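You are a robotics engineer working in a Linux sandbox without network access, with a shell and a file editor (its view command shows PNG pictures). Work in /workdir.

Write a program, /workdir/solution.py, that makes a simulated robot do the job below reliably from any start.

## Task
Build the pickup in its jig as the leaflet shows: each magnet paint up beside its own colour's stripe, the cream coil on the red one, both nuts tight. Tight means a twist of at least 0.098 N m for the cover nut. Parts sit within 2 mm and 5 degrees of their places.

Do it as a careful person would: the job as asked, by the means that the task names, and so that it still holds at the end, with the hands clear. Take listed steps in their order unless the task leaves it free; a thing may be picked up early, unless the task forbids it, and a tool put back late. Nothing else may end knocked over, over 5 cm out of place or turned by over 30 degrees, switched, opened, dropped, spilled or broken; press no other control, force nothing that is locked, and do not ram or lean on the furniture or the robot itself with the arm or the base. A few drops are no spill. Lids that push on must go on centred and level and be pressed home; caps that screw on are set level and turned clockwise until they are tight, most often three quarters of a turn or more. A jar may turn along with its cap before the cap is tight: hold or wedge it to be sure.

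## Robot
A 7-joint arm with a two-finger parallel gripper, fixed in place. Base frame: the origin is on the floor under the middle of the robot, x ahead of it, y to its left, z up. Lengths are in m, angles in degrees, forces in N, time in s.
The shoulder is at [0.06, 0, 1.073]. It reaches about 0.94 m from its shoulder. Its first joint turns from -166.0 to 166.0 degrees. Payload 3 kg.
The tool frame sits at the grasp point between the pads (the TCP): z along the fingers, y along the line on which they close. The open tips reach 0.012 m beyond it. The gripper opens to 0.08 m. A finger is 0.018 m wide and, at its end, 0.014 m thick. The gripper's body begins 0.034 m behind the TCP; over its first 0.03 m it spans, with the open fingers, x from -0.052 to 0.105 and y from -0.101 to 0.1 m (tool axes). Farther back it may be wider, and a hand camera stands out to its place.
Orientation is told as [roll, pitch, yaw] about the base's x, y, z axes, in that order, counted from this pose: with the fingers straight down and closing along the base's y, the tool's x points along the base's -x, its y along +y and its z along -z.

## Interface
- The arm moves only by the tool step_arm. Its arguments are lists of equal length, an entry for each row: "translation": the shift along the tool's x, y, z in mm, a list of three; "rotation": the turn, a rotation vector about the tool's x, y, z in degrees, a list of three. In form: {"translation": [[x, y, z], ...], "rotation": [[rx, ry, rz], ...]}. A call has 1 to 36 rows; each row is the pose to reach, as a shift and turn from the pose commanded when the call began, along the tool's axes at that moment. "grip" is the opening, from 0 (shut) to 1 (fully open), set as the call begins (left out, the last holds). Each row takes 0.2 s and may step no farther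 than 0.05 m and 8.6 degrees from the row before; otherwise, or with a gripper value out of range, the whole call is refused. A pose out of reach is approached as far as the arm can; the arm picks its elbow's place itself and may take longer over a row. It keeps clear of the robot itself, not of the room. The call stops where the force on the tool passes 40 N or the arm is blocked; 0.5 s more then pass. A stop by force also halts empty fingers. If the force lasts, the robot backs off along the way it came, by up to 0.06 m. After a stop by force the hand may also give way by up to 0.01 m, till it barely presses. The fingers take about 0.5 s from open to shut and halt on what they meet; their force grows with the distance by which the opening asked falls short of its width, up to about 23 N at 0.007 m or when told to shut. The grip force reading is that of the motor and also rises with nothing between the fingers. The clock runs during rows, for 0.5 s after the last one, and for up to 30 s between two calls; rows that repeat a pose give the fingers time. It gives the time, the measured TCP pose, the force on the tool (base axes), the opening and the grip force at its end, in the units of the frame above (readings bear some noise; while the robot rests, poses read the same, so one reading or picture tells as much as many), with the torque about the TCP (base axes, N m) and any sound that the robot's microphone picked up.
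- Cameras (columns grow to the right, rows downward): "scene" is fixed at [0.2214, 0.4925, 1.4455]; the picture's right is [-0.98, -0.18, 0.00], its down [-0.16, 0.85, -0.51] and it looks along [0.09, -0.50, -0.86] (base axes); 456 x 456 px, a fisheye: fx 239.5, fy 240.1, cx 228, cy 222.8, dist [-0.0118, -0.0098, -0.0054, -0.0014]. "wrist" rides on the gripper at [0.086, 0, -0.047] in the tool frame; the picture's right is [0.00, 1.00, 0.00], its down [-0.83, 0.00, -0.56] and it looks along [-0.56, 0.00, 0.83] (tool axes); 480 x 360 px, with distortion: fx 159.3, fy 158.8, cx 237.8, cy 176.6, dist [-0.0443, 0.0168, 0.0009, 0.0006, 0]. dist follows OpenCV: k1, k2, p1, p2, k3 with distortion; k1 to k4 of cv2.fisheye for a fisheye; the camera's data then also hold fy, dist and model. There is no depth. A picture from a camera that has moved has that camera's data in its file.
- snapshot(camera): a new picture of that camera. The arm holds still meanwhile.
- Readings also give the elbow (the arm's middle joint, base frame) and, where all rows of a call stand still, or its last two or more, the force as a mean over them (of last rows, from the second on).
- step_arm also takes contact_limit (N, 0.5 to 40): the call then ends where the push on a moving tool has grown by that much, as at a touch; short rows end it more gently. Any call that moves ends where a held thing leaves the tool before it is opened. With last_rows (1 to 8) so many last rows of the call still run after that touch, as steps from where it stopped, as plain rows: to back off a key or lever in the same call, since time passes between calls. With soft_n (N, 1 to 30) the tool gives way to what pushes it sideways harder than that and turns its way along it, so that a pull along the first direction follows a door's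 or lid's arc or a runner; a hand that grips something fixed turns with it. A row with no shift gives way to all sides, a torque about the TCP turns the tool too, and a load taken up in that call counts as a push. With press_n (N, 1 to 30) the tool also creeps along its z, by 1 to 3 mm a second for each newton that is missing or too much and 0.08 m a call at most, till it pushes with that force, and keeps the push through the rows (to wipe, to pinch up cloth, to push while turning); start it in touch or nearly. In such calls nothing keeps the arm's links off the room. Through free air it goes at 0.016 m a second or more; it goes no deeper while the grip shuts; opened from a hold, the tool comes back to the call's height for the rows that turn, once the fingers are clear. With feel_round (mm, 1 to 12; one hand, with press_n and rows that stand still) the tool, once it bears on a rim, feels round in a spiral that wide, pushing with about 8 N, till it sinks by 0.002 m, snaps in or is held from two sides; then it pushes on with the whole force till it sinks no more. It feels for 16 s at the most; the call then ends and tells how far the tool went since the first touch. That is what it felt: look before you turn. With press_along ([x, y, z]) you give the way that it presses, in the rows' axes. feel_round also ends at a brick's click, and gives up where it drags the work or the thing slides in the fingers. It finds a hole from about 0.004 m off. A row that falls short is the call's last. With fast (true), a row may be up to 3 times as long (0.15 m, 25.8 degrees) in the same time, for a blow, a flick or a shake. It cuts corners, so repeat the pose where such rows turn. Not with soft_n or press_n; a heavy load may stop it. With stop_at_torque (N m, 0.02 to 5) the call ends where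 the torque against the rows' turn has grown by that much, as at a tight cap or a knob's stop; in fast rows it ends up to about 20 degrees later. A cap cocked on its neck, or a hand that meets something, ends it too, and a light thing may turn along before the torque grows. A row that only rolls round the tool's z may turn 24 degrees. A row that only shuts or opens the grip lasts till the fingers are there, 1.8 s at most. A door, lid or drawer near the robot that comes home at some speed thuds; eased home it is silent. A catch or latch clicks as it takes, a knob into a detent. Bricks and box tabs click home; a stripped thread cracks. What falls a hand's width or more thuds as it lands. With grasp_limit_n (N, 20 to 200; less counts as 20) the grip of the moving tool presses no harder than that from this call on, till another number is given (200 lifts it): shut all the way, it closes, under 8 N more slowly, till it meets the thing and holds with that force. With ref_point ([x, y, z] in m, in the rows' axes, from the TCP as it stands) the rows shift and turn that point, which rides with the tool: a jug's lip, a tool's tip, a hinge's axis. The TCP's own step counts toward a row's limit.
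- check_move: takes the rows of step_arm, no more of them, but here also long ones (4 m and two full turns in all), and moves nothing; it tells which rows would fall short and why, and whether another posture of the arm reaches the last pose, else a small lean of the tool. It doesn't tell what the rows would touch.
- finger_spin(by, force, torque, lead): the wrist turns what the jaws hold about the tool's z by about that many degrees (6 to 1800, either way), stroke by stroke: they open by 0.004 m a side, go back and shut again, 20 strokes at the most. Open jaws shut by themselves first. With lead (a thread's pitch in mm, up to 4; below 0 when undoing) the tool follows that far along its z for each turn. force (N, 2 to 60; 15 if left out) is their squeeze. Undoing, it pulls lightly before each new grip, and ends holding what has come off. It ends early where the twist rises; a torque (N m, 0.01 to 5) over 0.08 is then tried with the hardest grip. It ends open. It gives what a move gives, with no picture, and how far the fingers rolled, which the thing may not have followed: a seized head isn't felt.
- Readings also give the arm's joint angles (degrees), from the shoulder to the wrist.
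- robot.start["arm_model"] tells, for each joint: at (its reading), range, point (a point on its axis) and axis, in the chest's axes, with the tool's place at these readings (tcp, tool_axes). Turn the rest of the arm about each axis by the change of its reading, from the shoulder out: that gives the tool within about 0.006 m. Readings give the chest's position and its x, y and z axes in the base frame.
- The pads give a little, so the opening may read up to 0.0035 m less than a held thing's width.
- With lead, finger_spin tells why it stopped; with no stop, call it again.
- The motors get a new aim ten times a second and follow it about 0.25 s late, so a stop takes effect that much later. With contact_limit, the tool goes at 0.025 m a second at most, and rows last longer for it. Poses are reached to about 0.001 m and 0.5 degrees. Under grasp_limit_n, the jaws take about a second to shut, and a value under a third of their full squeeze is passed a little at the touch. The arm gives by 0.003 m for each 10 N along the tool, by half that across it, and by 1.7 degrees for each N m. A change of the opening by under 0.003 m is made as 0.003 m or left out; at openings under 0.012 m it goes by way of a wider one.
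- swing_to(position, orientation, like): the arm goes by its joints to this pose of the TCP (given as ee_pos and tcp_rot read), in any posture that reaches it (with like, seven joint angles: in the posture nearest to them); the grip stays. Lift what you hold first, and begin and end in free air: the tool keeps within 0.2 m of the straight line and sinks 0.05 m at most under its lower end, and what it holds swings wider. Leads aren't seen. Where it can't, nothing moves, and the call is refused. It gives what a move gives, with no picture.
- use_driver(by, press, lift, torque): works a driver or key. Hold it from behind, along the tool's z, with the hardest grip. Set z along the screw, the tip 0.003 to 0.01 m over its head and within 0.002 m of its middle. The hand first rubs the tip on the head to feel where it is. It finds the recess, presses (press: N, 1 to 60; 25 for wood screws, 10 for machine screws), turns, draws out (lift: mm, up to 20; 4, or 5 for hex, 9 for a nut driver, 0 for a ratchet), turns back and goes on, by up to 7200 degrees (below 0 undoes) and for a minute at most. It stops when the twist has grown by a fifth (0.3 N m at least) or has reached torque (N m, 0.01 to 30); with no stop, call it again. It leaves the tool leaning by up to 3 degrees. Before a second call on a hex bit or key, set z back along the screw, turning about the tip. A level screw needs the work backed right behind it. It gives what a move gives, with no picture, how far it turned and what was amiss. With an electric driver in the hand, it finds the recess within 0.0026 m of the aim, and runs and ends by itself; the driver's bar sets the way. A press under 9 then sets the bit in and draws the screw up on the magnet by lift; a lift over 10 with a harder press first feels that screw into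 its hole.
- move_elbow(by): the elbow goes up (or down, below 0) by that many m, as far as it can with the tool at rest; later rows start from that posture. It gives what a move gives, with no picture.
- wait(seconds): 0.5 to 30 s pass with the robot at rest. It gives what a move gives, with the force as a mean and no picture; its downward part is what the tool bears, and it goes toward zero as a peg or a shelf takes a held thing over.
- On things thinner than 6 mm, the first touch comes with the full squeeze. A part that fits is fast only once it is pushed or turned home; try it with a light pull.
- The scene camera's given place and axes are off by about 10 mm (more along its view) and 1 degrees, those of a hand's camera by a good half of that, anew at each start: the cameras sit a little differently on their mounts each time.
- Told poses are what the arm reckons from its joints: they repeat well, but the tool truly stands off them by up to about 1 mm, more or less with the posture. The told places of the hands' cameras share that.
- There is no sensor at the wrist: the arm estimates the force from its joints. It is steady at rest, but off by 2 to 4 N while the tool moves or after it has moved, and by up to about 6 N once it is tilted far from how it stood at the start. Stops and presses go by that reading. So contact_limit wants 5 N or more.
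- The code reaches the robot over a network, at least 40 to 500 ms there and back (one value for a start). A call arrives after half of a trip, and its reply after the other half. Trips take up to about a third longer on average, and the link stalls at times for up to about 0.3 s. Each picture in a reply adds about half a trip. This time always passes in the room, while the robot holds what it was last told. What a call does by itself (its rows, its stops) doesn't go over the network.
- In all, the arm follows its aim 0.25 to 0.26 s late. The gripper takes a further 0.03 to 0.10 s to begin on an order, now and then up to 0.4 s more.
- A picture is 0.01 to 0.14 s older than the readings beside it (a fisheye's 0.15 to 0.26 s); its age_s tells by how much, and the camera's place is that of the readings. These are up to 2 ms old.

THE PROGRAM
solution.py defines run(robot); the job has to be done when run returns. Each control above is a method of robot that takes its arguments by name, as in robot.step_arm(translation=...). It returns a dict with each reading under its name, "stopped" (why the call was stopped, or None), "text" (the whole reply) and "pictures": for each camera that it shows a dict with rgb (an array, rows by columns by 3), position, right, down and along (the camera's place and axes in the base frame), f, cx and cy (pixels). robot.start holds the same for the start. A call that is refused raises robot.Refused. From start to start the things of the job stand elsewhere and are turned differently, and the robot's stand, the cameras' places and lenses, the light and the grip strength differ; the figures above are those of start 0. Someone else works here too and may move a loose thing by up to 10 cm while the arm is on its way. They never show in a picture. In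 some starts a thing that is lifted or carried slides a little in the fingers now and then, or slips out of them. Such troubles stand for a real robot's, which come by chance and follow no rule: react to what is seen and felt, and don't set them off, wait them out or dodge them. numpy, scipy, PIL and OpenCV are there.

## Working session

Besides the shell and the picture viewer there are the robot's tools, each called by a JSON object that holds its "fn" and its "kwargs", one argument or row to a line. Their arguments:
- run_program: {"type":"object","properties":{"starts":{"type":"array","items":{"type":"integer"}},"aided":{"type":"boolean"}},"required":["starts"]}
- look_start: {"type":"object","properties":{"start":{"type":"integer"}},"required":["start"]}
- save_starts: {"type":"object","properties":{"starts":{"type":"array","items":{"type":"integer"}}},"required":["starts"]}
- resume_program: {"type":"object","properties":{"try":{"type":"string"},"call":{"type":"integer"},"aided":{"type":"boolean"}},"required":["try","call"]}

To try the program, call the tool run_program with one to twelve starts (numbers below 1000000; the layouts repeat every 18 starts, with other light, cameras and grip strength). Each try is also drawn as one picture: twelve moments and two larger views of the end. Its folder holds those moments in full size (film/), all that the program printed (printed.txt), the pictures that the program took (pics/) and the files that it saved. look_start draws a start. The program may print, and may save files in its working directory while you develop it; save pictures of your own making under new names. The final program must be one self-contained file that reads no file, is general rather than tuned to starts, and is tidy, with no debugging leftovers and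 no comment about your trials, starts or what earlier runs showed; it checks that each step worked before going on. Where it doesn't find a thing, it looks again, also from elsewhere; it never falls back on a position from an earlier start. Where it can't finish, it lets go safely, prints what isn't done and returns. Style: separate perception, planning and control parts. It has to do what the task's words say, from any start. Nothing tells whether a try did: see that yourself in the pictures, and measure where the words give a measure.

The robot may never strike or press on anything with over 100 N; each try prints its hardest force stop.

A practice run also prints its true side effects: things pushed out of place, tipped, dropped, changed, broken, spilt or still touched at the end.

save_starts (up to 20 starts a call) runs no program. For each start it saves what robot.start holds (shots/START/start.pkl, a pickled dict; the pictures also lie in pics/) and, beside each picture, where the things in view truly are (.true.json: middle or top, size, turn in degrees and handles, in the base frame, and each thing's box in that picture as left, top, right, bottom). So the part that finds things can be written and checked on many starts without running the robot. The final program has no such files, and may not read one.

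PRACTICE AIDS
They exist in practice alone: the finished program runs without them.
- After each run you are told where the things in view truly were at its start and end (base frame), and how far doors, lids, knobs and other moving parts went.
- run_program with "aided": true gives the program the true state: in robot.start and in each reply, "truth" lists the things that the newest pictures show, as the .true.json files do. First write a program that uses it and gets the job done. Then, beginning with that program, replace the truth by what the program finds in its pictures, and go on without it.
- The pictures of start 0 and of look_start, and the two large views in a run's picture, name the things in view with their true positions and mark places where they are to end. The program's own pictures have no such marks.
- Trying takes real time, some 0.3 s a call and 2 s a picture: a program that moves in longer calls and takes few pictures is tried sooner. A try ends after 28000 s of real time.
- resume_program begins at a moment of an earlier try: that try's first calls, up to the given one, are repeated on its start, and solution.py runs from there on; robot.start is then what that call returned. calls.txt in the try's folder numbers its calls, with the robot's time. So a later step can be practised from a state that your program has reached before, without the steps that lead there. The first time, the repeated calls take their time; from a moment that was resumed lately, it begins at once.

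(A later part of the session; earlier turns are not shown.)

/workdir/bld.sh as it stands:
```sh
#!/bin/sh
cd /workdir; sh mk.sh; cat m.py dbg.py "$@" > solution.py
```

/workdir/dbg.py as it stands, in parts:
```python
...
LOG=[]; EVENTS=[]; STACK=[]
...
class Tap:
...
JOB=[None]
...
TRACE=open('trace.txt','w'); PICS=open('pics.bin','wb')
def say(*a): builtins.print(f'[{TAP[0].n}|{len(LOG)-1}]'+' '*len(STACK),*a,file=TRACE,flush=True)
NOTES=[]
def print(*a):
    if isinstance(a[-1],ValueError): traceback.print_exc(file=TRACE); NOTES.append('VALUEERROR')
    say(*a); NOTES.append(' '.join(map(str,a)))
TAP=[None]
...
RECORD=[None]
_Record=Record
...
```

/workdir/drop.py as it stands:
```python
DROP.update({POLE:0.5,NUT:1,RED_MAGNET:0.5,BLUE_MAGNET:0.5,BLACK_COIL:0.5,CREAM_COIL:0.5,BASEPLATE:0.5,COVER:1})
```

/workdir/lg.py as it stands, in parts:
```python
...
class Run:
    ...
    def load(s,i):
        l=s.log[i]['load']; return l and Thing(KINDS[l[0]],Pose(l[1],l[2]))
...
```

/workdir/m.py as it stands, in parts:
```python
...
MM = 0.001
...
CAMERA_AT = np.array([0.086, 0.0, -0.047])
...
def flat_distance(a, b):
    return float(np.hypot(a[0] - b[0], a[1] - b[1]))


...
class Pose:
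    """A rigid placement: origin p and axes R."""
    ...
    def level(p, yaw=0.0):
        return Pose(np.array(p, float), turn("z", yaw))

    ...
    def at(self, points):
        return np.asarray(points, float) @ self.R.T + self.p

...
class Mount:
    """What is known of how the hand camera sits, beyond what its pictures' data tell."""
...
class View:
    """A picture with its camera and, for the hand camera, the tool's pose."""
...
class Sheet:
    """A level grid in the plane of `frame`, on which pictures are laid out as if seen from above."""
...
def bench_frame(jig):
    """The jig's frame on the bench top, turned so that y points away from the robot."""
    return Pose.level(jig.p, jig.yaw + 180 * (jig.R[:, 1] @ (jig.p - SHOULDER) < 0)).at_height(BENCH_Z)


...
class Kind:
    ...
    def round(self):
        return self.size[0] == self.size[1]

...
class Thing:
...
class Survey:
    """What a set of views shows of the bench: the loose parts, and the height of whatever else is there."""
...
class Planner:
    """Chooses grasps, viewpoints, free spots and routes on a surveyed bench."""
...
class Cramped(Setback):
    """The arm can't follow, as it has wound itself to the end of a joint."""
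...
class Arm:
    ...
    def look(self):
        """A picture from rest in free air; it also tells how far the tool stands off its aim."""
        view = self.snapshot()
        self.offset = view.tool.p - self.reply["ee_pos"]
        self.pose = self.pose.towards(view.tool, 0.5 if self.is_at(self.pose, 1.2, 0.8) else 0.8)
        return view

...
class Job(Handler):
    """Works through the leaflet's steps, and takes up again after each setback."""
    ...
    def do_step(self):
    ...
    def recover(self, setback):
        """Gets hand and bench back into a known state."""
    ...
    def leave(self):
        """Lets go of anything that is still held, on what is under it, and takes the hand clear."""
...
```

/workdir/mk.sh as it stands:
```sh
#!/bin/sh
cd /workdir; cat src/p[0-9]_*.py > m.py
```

```bash
cd /workdir && cat res.py at.py; sed -n 1828,1832p runs/057_start131/calls.txt
```

```text
def restore(j,path,upto):
    log,ev=pickle.load(open(path+'/log.pkl','rb')); KINDS={k.name:k for k in globals().values() if isinstance(k,Kind)}
    e=[e for e in ev if e[0]=='jig'][-1]; j.arm.mount=e[1]; j.jig=Pose.level(e[2],e[3])
    f=[e for e in ev if e[0]=='find' and log[e[1]-1]['call']<=upto][-1]; sv=[e for e in ev if e[0]=='survey' and e[1]<=f[1]][-1]
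    def view(i):
        p=dict(log[i])
        if isinstance(p['rgb'],tuple): p['rgb']=np.fromfile(path+'/pics.bin',np.uint8,p['rgb'][1],offset=p['rgb'][0])
        p['rgb']=cv2.imdecode(p['rgb'],1); return View(p,j.arm.mount,p['gap'])
    S=Survey.__new__(Survey); S.sheet=Sheet(bench_frame(j.jig),0.51,0.30,1.5*MM); S.ground,S.front=sv[2].astype(float).round(6),sv[3]; S.things=[]; S.built=j.built
    for n,p,R,b,built in f[5]:
        t=Thing(KINDS[n],Pose(p,R),b); S.things.append(t)
        if built: j.built.append(t); j.todo.remove(min((s for s in j.todo if s.kind is t.kind),key=lambda s:flat_distance(j.jig.at(np.array(s.at)*MM),p)))
    j.survey=S; j.planner=Planner(S,j.arm.snags); j.record=_Record([view(i) for i in range(f[7]-4,f[7])],[])
    return KINDS[f[3]],Pose(f[8][0],f[8][1]) if f[8] else Pose(f[4])
GO_ON=False; SNAGS=lambda j:[]
def run(robot):
    np.set_printoptions(suppress=True, precision=4, linewidth=200)
    TAP[0]=Tap(robot); j=JOB[0]=Job(TAP[0])
    try:
        kind,place=restore(j,*RESUME); j.arm.look(); j.arm.look()
        j.arm.snags+=SNAGS(j); j.retrieve(kind,place)
        if GO_ON: j.run()
    except Exception: traceback.print_exc(file=TRACE)
    finally:
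        EVENTS.append(('jig',j.arm.mount,j.jig.p,j.jig.yaw)); PICS.close(); pickle.dump((LOG,EVENTS),open('log.pkl','wb'))
RESUME=('/workdir/runs/031_start1025',1056)
GO_ON=True
_restore=restore
def restore(*a):
    k,p=_restore(*a); return k,Pose(p.p,turn('yz',(90,TOPYAW)))
TOPYAW=224
1828 2880.0 s step_arm
1829 2881.6 s step_arm
1830 2883.6 s step_arm
1831 2884.8 s step_arm
1832 2886.3 s step_arm
```

```bash
cd /workdir && cat > res.py <<'E'
def restore(j,path,upto):
    log,ev=pickle.load(open(path+'/log.pkl','rb')); KINDS={k.name:k for k in globals().values() if isinstance(k,Kind)}
    e=[e for e in ev if e[0]=='jig'][-1]; M=e[1]; j.arm.mount=Mount(CAMERA_AT+M[7:10],Pose(M[:3],Rotation.from_rotvec(M[3:6]).as_matrix()),M[6]); j.jig=Pose.level(e[2],e[3])
    f=[e for e in ev if e[0]=='find' and log[e[1]-1]['call']<=upto][-1]; sv=[e for e in ev if e[0]=='survey' and e[1]<=f[1]][-1]
    def view(i):
        p=dict(log[i])
        if isinstance(p['rgb'],tuple): p['rgb']=np.fromfile(path+'/pics.bin',np.uint8,p['rgb'][1],offset=p['rgb'][0])
        p['rgb']=cv2.imdecode(p['rgb'],1); return View(p,j.arm.mount,p['gap'])
    S=Survey.__new__(Survey); S.sheet=Sheet(bench_frame(j.jig),0.51,0.30,1.5*MM); S.ground,S.front=sv[2].astype(float).round(6),sv[3]; S.things=[]; S.built=j.built
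    for n,p,R,b,built in f[5]:
        t=Thing(KINDS[n],Pose(p,R),b); S.things.append(t)
        if built: j.built.append(t); j.todo.remove(min((s for s in j.todo if s.kind is t.kind),key=lambda s:flat_distance(j.jig.at(np.array(s.at)*MM),p)))
    j.survey=S; j.planner=Planner(S,j.arm.snags); j.record=_Record([view(i) for i in range(f[7]-4,f[7])],[]); RECORD[0]=0
    EVENTS.append(e)
    return KINDS[f[3]],Pose(f[8][0],f[8][1]) if f[8] else Pose(f[4])
def run(robot):
    np.set_printoptions(suppress=True, precision=4, linewidth=200)
    TAP[0]=Tap(robot); j=JOB[0]=Job(TAP[0])
    try:
        kind,place=restore(j,*RESUME); j.arm.look(); j.arm.look()
        BODY(j,kind,place)
    except Exception: traceback.print_exc(file=TRACE)
    finally:
        PICS.close(); pickle.dump((LOG,EVENTS),open('log.pkl','wb')); builtins.print(NOTES)
E
cat > at.py <<'E'
RESUME=('/workdir/runs/057_start131',1830)
def BODY(j,kind,place):
    j.recover(Cramped('x')); say(j.arm.reply['joint angles']); j.do_step(); j.leave()
E
sh bld.sh res.py at.py
```

```text
(no output)
```

{"fn": "resume_program", "kwargs": {
  "try": "057_start131",
  "call": 1830,
  "aided": true
}}

```text
start 131: the program ran to its end; ended at 3070 s after 126 calls; force stops 0; side effects: none; picture: runs/060_start131/film.png
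truly, at the start (base frame, m): baseplate middle [0.504, 0.247, 0.758], turned -96.0 degrees; red magnet middle [0.734, 0.499, 0.757], turned -91.0 degrees; cream coil middle [0.515, 0.011, 0.747], turned 144.0 degrees; blue magnet middle [0.788, 0.498, 0.757], turned -91.0 degrees; black coil middle [0.491, 0.119, 0.747], turned -177.0 degrees; pole piece middle [0.632, 0.613, 0.75], turned -81.0 degrees; pole piece middle [0.456, 0.492, 0.75], turned 73.0 degrees; pole piece middle [0.47, 0.576, 0.75], turned 99.0 degrees; pole piece middle [0.447, 0.44, 0.75], turned -151.0 degrees; pole piece middle [0.434, 0.207, 0.75], turned 161.0 degrees; pole piece middle [0.537, 0.155, 0.75], turned 134.0 degrees; pole piece middle [0.562, 0.37, 0.75], turned 102.0 degrees; pickup cover middle [0.668, 0.08, 0.748], turned -56.0 degrees; cover nut middle [0.763, 0.072, 0.745], turned -67.0 degrees; cover nut middle [0.762, 0.025, 0.745], turned -23.0 degrees; pole holder middle [0.548, 0.49, 0.748], turned -90.0 degrees
truly, at the end (base frame, m): baseplate middle [0.633, 0.285, 0.77], turned -90.0 degrees; red magnet middle [0.62, 0.285, 0.757], turned -90.0 degrees; cream coil middle [0.62, 0.284, 0.767], turned -90.0 degrees; black coil middle [0.646, 0.284, 0.767], turned -90.0 degrees; pole piece middle [0.485, 0.298, 0.745], turned 37.0 degrees; pole piece middle [0.62, 0.266, 0.77], turned 173.0 degrees; pole piece middle [0.62, 0.302, 0.77], turned 54.0 degrees; pole piece middle [0.62, 0.284, 0.77], turned 56.0 degrees; pole piece middle [0.621, 0.32, 0.77], turned 164.0 degrees; pickup cover middle [0.668, 0.08, 0.748], turned -56.0 degrees; pole holder middle [0.548, 0.49, 0.748], turned -90.0 degrees; magnet rest middle [0.76, 0.501, 0.747], turned -91.0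 degrees; burnt valve middle [0.613, -0.067, 0.786], turned -90.0 degrees; valve holder middle [0.613, -0.067, 0.75], turned -86.0 degrees; pickup leaflet middle [0.929, 0.192, 0.873], turned -101.0 degrees
['SLIP lying pole piece step 14']
```

```bash
cd /workdir && cat runs/060_start131/trace.txt | cut -c1-200 | tail -70
```

```text
[28|1]     short [ -0.  -0. -63.] 0 turn -26 -26 rows 3 [24.9, 15.3, 9.9, 109.5, 161.8, -33.0, -133.5] []
[29|1]     ! step_arm  F [1.5, 2.8, -0.1] gap 0.0799 ['out of reach, approached as far as the arm can: row 1 (row 1: joint 5, 6 at its end (1 is at the shoulder); short by 0.013 m and 1.0 degrees)']
[29|1]     short [ -1.  -1. -55.] 1 turn -26 -26 rows 3 [24.6, 13.9, 10.2, 110.1, 161.8, -32.9, -133.5] []
[30|1]     ! step_arm  F [0.3, 1.4, -0.2] gap 0.0799 ['out of reach, approached as far as the arm can: row 1 (row 1: joint 5, 6 at its end (1 is at the shoulder); short by 0.02 m and 1.0 degrees)']
[30|1]     short [ -1.  -0. -48.] 1 turn -26 -26 rows 2 [24.3, 13.0, 10.5, 110.4, 162.0, -33.0, -133.6] []
[31|1]     ! step_arm  F [0.5, 0.3, -2.3] gap 0.0799 ['out of reach, approached as far as the arm can: row 1 (row 1: joint 5, 6 at its end (1 is at the shoulder); short by 0.019 m and 0.0 degrees)']
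[31|1]     short [ -0.  -0. -43.] 0 turn -26 -26 rows 2 [24.2, 12.4, 10.6, 110.5, 162.0, -33.1, -133.7] []
[32|1]     ! step_arm  F [2.2, 1.0, -0.7] gap 0.0799 ['out of reach, approached as far as the arm can: row 1 (row 1: joint 5, 6 at its end (1 is at the shoulder); short by 0.017 m and 0.0 degrees)']
[32|1]     short [ -1.  -1. -39.] 0 turn -26 -26 rows 2 [24.1, 11.6, 10.7, 110.9, 162.0, -32.9, -133.6] []
[33|1]     ! step_arm  F [1.1, 1.9, 1.0] gap 0.0799 ['out of reach, approached as far as the arm can: row 1 (row 1: joint 5, 6 at its end (1 is at the shoulder); short by 0.012 m and 1.0 degrees)']
[33|1]     short [ -1.  -1. -32.] 1 turn -26 -26 rows 2 [23.7, 10.7, 10.9, 111.1, 162.4, -33.1, -134.0] []
[34|1]     ! step_arm  F [0.3, 1.8, 1.1] gap 0.0799 ['out of reach, approached as far as the arm can: row 1 (row 1: joint 5, 6 at its end (1 is at the shoulder); short by 0.01 m and 1.0 degrees)']
[34|1]     short [  0.  -0. -25.] 1 turn -26 -26 rows 2 [23.6, 9.8, 11.1, 111.3, 162.3, -32.9, -133.9] []
[43|3]    lower off [0.04 0.26 0.04]
[43|3]   touch -3.2
[45|3]  look_over_bench
[45|3]   straighten_arm
[92|24]  [('cover', 205, 35, -12, 2.12), ('magne', -216, 127, -12, 1.75), ('nut', 259, 129, -12, 2.06), ('nut', 212, 130, -12, 2.03), ('lying', 16, -105, -12, 1.64)]
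[92|24]    FOUND pole piece [  16. -105.   -7.] sideways z [ 1.   -0.01  0.  ] bench True down False | true [0.5 1.4 0.3] tilt 90 yaw 89
[92|24]  retrieve
[113|34]      FOUND pole piece [  15. -105.   -7.] sideways z [ 1. -0.  0.] bench True down False | true [0.8 1.1 0.3] tilt 90 yaw 88
[113|34]   visit lying pole piece[  15. -105.  -12.]b3.00
[115|35]       seen lying pole piece 1 shown 0.88 moved [ 0.3 -0.5] -3.6 | true [0.5 1.6 0.2] 91.6 tilt 90
[115|35] [49.5, 31.4, -19.2, 117.6, 18.3, 33.8, -12.4]
[115|35] fetch pole piece(36, -12.8, 8)
[115|35]  visit lying pole piece[  16. -105.  -12.]b3.00
[117|36]      seen lying pole piece 1 shown 0.66 moved [-0.7  0.1] 2.6 | true [1.2 1.5 0.2] 89.0 tilt 90
[119|37]       seen lying pole piece 2 shown 0.61 moved [ 0.8 -0.1] -0.2 | true [0.4 1.6 0.2] 89.2 tilt 90
[122|38]    lower off [ 0.31 -0.25  0.11]
[124|39]     gap 7.9 N 42.1 grasp [-7.8  0.  16.4] tilt 40
[125|39]  set_down
[126|39]   SLIP at [  -4. -140.   32.] from [  15. -112.   16.] dt 5.8 rows 36
[126|39]     ! step_arm stopped in row 14: the held thing left the tool; the commanded pose is F [0.2, 2.2, -1.4] gap 0.0 []
Traceback (most recent call last):
  File "solution.py", line 2561, in run
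    BODY(j,kind,place)
    ~~~~^^^^^^^^^^^^^^
  File "solution.py", line 2567, in BODY
    j.recover(Cramped('x')); say(j.arm.reply['joint angles']); j.do_step(); j.leave()
                                                               ~~~~~~~~~^^
  File "solution.py", line 2286, in do_step
    self.fetch(seat)
    ~~~~~~~~~~^^^^^^
  File "solution.py", line 2464, in g
    try: r=f(*a,**k)
           ~^^^^^^^^
  File "solution.py", line 2222, in fetch
    self.set_down(self.planner.stand_up(self.arm.load, thing.pose.p), POLE)
    ~~~~~~~~~~~~~^^^^^^^^^^^^^^^^^^^^^^^^^^^^^^^^^^^^^^^^^^^^^^^^^^^^^^^^^^
  File "solution.py", line 2464, in g
    try: r=f(*a,**k)
           ~^^^^^^^^
  File "solution.py", line 2034, in set_down
    self.travel(tool and tool.lifted(12 * MM))
    ~~~~~~~~~~~^^^^^^^^^^^^^^^^^^^^^^^^^^^^^^^
  File "solution.py", line 1872, in travel
    self.arm.go(route)
    ~~~~~~~~~~~^^^^^^^
  File "solution.py", line 1721, in go
    if not self.follow(poses + poses[-1:], **options):
           ~~~~~~~~~~~^^^^^^^^^^^^^^^^^^^^^^^^^^^^^^^
  File "solution.py", line 2527, in follow
    start=a.pose; r=_follow(a,poses,**o)
                    ~~~~~~~^^^^^^^^^^^^^
  File "solution.py", line 1707, in follow
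    self.check_load()
    ~~~~~~~~~~~~~~~^^
  File "solution.py", line 1718, in check_load
    raise Astray(f"the {load.kind.name} has slipped from the fingers", load.kind, self.pose @ load.pose)
<run_path>.Astray: the lying pole piece has slipped from the fingers
```

```bash
cd /workdir && sh bld.sh drop.py; rm -rf src_v9; cp -r src src_v9
```

```text
(no output)
```

{"fn": "run_program", "kwargs": {
  "starts": [135,136,137,138],
  "aided": true
}}

```text
start 135: the program ran to its end; ended at 9571 s after 5473 calls; force stops 0; side effects: none; picture: runs/061_start135/film.png
truly, at the start (base frame, m): baseplate middle [0.288, 0.398, 0.758], turned 167.0 degrees; red magnet middle [0.289, 0.754, 0.757], turned -44.0 degrees; cream coil middle [0.414, 0.336, 0.747], turned 79.0 degrees; blue magnet middle [0.326, 0.793, 0.757], turned -44.0 degrees; black coil middle [0.495, 0.405, 0.747], turned -45.0 degrees; pickup cover middle [0.538, 0.541, 0.748], turned -121.0 degrees; cover nut middle [0.69, 0.5, 0.745], turned 74.0 degrees; cover nut middle [0.729, 0.547, 0.745], turned 107.0 degrees; rectifier valve middle [0.726, 0.189, 0.843], turned -45.0 degrees; valve cage middle [0.765, 0.15, 0.864], turned -45.0 degrees; power valve middle [0.764, 0.151, 0.846], turned -45.0 degrees; cage nut middle [0.832, 0.083, 0.905], turned -45.0 degrees; shield can middle [0.803, 0.112, 0.842], turned -45.0 degrees; burnt valve middle [0.622, 0.315, 0.786], turned -45.0 degrees; amplifier chassis middle [0.793, 0.177, 0.826], turned -45.0 degrees; valve holder middle [0.622, 0.315, 0.75], turned -41.0 degrees
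truly, at the end (base frame, m): baseplate middle [0.388, 0.578, 0.77], turned 135.0 degrees; red magnet middle [0.293, 0.435, 0.743], turned -40.0 degrees; cream coil middle [0.414, 0.336, 0.747], turned 79.0 degrees; blue magnet middle [0.326, 0.793, 0.757], turned -44.0 degrees; black coil middle [0.495, 0.408, 0.747], turned -44.0 degrees; pole piece middle [0.236, 0.709, 0.75], turned 122.0 degrees; pole piece middle [0.471, 0.613, 0.75], turned 130.0 degrees; pole piece middle [0.334, 0.482, 0.75], turned 44.0 degrees; pole piece middle [0.138, 0.823, 0.75], turned -127.0 degrees; pole piece middle [0.209, 0.743, 0.75], turned 14.0 degrees; pole piece middle [0.292, 0.525, 0.75], turned -150.0 degrees; pole piece middle [0.273, 0.583, 0.75], turned 24.0 degrees; pickup cover middle [0.538, 0.541, 0.748], turned -121.0 degrees; cover nut middle [0.69, 0.5, 0.745], turned 74.0 degrees; cover nut middle [0.729, 0.547, 0.745], turned 107.0 degrees; burnt valve middle [0.622, 0.315, 0.786], turned -45.0 degrees
['1x DROP red magnet', '1x Setback: dropped', '1x SLIP None step 1', '1x Setback: stopped in row 12: the held thing left the tool; the commande', '1x Setback: the fingers shut to 0 mm on the red magnet', '14x Setback: no red magnet is to be seen', '3x SLIP red magnet step 1', '3x Setback: the red magnet has slipped from the fingers', '1x Not done: fitting a red magnet, fitting a blue magnet, fitting a black']
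END todo 17 calls 5473 pics 2306 t 9571.3 MB 757 cpu 1740

start 136: the program ran to its end; ended at 5033 s after 3243 calls; force stops 0; side effects: none; picture: runs/061_start136/film.png
truly, at the start (base frame, m): baseplate middle [0.424, 0.319, 0.758], turned -12.0 degrees; red magnet middle [0.665, 0.491, 0.757], turned -74.0 degrees; cream coil middle [0.426, 0.212, 0.747], turned 145.0 degrees; blue magnet middle [0.717, 0.506, 0.757], turned -74.0 degrees; black coil middle [0.555, 0.051, 0.747], turned -95.0 degrees; pole piece middle [0.395, 0.446, 0.75], turned -67.0 degrees; pole piece middle [0.531, 0.642, 0.75], turned 153.0 degrees; pole piece middle [0.447, 0.459, 0.745], turned -85.0 degrees; pole piece middle [0.521, 0.278, 0.75], turned 17.0 degrees; pole piece middle [0.514, 0.391, 0.75], turned 134.0 degrees; pole piece middle [0.521, 0.313, 0.75], turned 52.0 degrees; pickup cover middle [0.642, 0.116, 0.748], turned 91.0 degrees; cover nut middle [0.715, 0.107, 0.745], turned -22.0 degrees; cover nut middle [0.752, -0.002, 0.745], turned -115.0 degrees; burnt valve middle [0.563, -0.067, 0.786], turned -90.0 degrees; cage nut middle [0.547, -0.191, 0.905], turned -90.0 degrees
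truly, at the end (base frame, m): pickup cover middle [0.583, 0.284, 0.769], turned -90.0 degrees; cover nut middle [0.583, 0.346, 0.783], turned 106.0 degrees; cover nut middle [0.585, 0.239, 0.783], turned 7.0 degrees; pickup leaflet middle [0.902, 0.295, 0.873], turned -98.0 degrees; magnet rest middle [0.691, 0.499, 0.747], turned -74.0 degrees; burnt valve middle [0.563, -0.067, 0.786], turned -90.0 degrees; pole holder middle [0.508, 0.522, 0.748], turned -91.0 degrees; valve holder middle [0.563, -0.067, 0.75], turned -86.0 degrees
['1x DROP baseplate', '9x Setback: dropped', '1x DROP black coil', '1x SLIP black coil step 3', '1x Setback: the black coil has slipped from the fingers', '4x DROP pole piece', '1x DROP cover', '2x DROP nut', "1x Setback: the nut's thread didn't take", '19x Setback: no nut is to be seen', '1x Not done: fitting a nut']
END todo 1 calls 3243 pics 1298 t 5032.6 MB 736 cpu 746

start 137: the program ran to its end; ended at 4600 s after 2642 calls; force stops 0; side effects: none; picture: runs/061_start137/film.png
truly, at the start (base frame, m): baseplate middle [0.396, 0.343, 0.758], turned -55.0 degrees; red magnet middle [0.371, 0.642, 0.757], turned -44.0 degrees; cream coil middle [0.487, 0.256, 0.747], turned 54.0 degrees; blue magnet middle [0.409, 0.682, 0.757], turned -44.0 degrees; black coil middle [0.624, 0.211, 0.747], turned -50.0 degrees; pole piece middle [0.338, 0.584, 0.75], turned 86.0 degrees; pole piece middle [0.576, 0.582, 0.75], turned -34.0 degrees; pole piece middle [0.492, 0.37, 0.75], turned -125.0 degrees; pole piece middle [0.546, 0.511, 0.745], turned 134.0 degrees; pole piece middle [0.341, 0.446, 0.75], turned -123.0 degrees; pickup cover middle [0.631, 0.332, 0.748], turned -50.0 degrees; cover nut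 middle [0.628, 0.553, 0.745], turned -108.0 degrees; cover nut middle [0.715, 0.375, 0.745], turned 80.0 degrees; burnt valve middle [0.728, 0.209, 0.786], turned -45.0 degrees; cage nut middle [0.805, 0.11, 0.905], turned -45.0 degrees; valve holder middle [0.728, 0.209, 0.75], turned -41.0 degrees
truly, at the end (base frame, m): pickup cover middle [0.494, 0.472, 0.769], turned -45.0 degrees; cover nut middle [0.537, 0.43, 0.783], turned 180.0 degrees; cover nut middle [0.45, 0.515, 0.783], turned 52.0 degrees; pickup leaflet middle [0.756, 0.639, 0.873], turned -37.0 degrees; magnet rest middle [0.39, 0.662, 0.747], turned -44.0 degrees; pole holder middle [0.289, 0.557, 0.748], turned -45.0 degrees; burnt valve middle [0.728, 0.209, 0.786], turned -45.0 degrees; valve holder middle [0.728, 0.209, 0.75], turned -41.0 degrees
['1x Setback: the fingers shut to 0 mm on the pole piece', '1x DROP red magnet', '9x Setback: dropped', '5x DROP pole piece', '1x SLIP pole piece step 11', '2x Setback: the pole piece has slipped from the fingers', '1x SLIP lying pole piece step 12', '1x Setback: the lying pole piece has slipped from the fingers', '1x Setback: the arm fell short of its aim', '1x SLIP pole piece step 12', '1x DROP cover', '2x DROP nut', '1x The pickup is built.']
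END todo 0 calls 2642 pics 1023 t 4599.8 MB 702 cpu 464

start 138: the program ran to its end; ended at 3545 s after 1834 calls; force stops 0; side effects: none; picture: runs/061_start138/film.png
truly, at the start (base frame, m): baseplate middle [0.249, 0.449, 0.758], turned -17.0 degrees; red magnet middle [0.185, 0.738, 0.757], turned -42.0 degrees; cream coil middle [0.365, 0.269, 0.747], turned -52.0 degrees; blue magnet middle [0.22, 0.779, 0.757], turned -42.0 degrees; black coil middle [0.411, 0.425, 0.747], turned -34.0 degrees; pole piece middle [0.172, 0.531, 0.75], turned -134.0 degrees; pole piece middle [0.291, 0.634, 0.762], turned 132.0 degrees; pole piece middle [0.066, 0.579, 0.75], turned -60.0 degrees; pole piece middle [-0.019, 0.727, 0.75], turned 35.0 degrees; pole piece middle [0.29, 0.317, 0.75], turned -155.0 degrees; pole piece middle [0.266, 0.824, 0.75], turned 78.0 degrees; pole piece middle [0.133, 0.482, 0.75], turned -72.0 degrees; pole piece middle [0.119, 0.805, 0.75], turned -171.0 degrees; pole piece middle [0.017, 0.605, 0.75], turned 160.0 degrees; pickup cover middle [0.577, 0.455, 0.748], turned 110.0 degrees; cover nut middle [0.453, 0.594, 0.745], turned 11.0 degrees
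truly, at the end (base frame, m): pickup cover middle [0.317, 0.579, 0.769], turned 135.0 degrees; cover nut middle [0.36, 0.535, 0.783], turned -132.0 degrees; cover nut middle [0.274, 0.622, 0.783], turned -140.0 degrees; pickup leaflet middle [0.574, 0.78, 0.873], turned -48.0 degrees; magnet rest middle [0.203, 0.759, 0.747], turned -42.0 degrees; pole holder middle [0.112, 0.663, 0.748], turned -45.0 degrees; burnt valve middle [0.552, 0.315, 0.786], turned -45.0 degrees; valve holder middle [0.552, 0.315, 0.75], turned -41.0 degrees
['3x DROP pole piece', '6x Setback: dropped', '2x Setback: the arm fell short of its aim', '1x Setback: the arm finds no way over the bench', '1x DROP cover', '1x Setback: the fingers met something over the cover', "1x Setback: the cover isn't where it was seen", '2x DROP nut', '1x The pickup is built.']
END todo 0 calls 1826 pics 668 t 3545.2 MB 700 cpu 306
```

```bash
cd /workdir; ls; ls runs | tail -12; wc -l src/*.py; cat bld.sh mk.sh
```

```text
at.py
base.py
bld.sh
c1.pkl
c2.pkl
cal.pkl
cal1.py
crop.py
data.py
dbg.py
dims.py
drop.py
e1.py
e2.py
e3.py
e4.py
e5.py
ed.py
fk.py
fs.py
geo.py
lg.py
lib0.py
m.py
m_v7_unaided4.py
mk.sh
o0.txt
o1.txt
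o57.txt
old
old_p5.py
pics
pics.bin
recal.py
res.py
runs
sheet.py
shots
solution.py
src
src_v1
src_v2
src_v3
src_v4
src_v5
src_v6
src_v7
src_v8
src_v9
start0
t1.py
t10.py
t11.py
t12.py
t13.py
t14.py
t15.py
t16.py
t17.py
t18.py
t19.py
t2.py
t20.py
t21.py
t22.py
t23.py
t24.py
t3.py
t30.py
t31.py
t32.py
t33.py
t34.py
t35.py
t36.py
t37.py
t38.py
t39.py
t4.py
t40.py
t41.py
t5.py
t50.py
t51.py
t52.py
t53.py
t54.py
t55.py
t56.py
t57.py
t58.py
t59.py
t6.py
t60.py
t61.py
t62.py
t63.py
t64.py
t65.py
t66.py
t67.py
t68.py
t69.py
t7.py
t70.py
t71.py
t72.py
t8.py
t80.py
t81.py
t82.py
t83.py
t84.py
t85.py
t86.py
t87.py
t88.py
t89.py
t9.py
t90.py
t91.py
t92.py
t93.py
t94.py
tr.sh
trace.txt
v
x1.npy
x3.npy
xcov.py
xcr.py
xwood.py
056_start1098
057_start131
057_start132
057_start133
057_start134
058_start131
059_start131
060_start131
061_start135
061_start136
061_start137
061_start138
   107 src/p1_camera.py
   178 src/p2_view.py
   145 src/p3_edges.py
    88 src/p4_jig.py
   195 src/p5_parts.py
   231 src/p6_find.py
   242 src/p6_lost.py
   442 src/p7_plan.py
   209 src/p8_arm.py
   578 src/p9_job.py
    14 src/x_find.py
     1 src/x_mount.py
    18 src/x_nut.py
    93 src/x_phys.py
    39 src/x_survey.py
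    28 src/x_t.py
    10 src/x_tq.py
    22 src/x_unhook.py
  2640 total
#!/bin/sh
cd /workdir; sh mk.sh; cat m.py dbg.py "$@" > solution.py
#!/bin/sh
cd /workdir; cat src/p[0-9]_*.py > m.py
```

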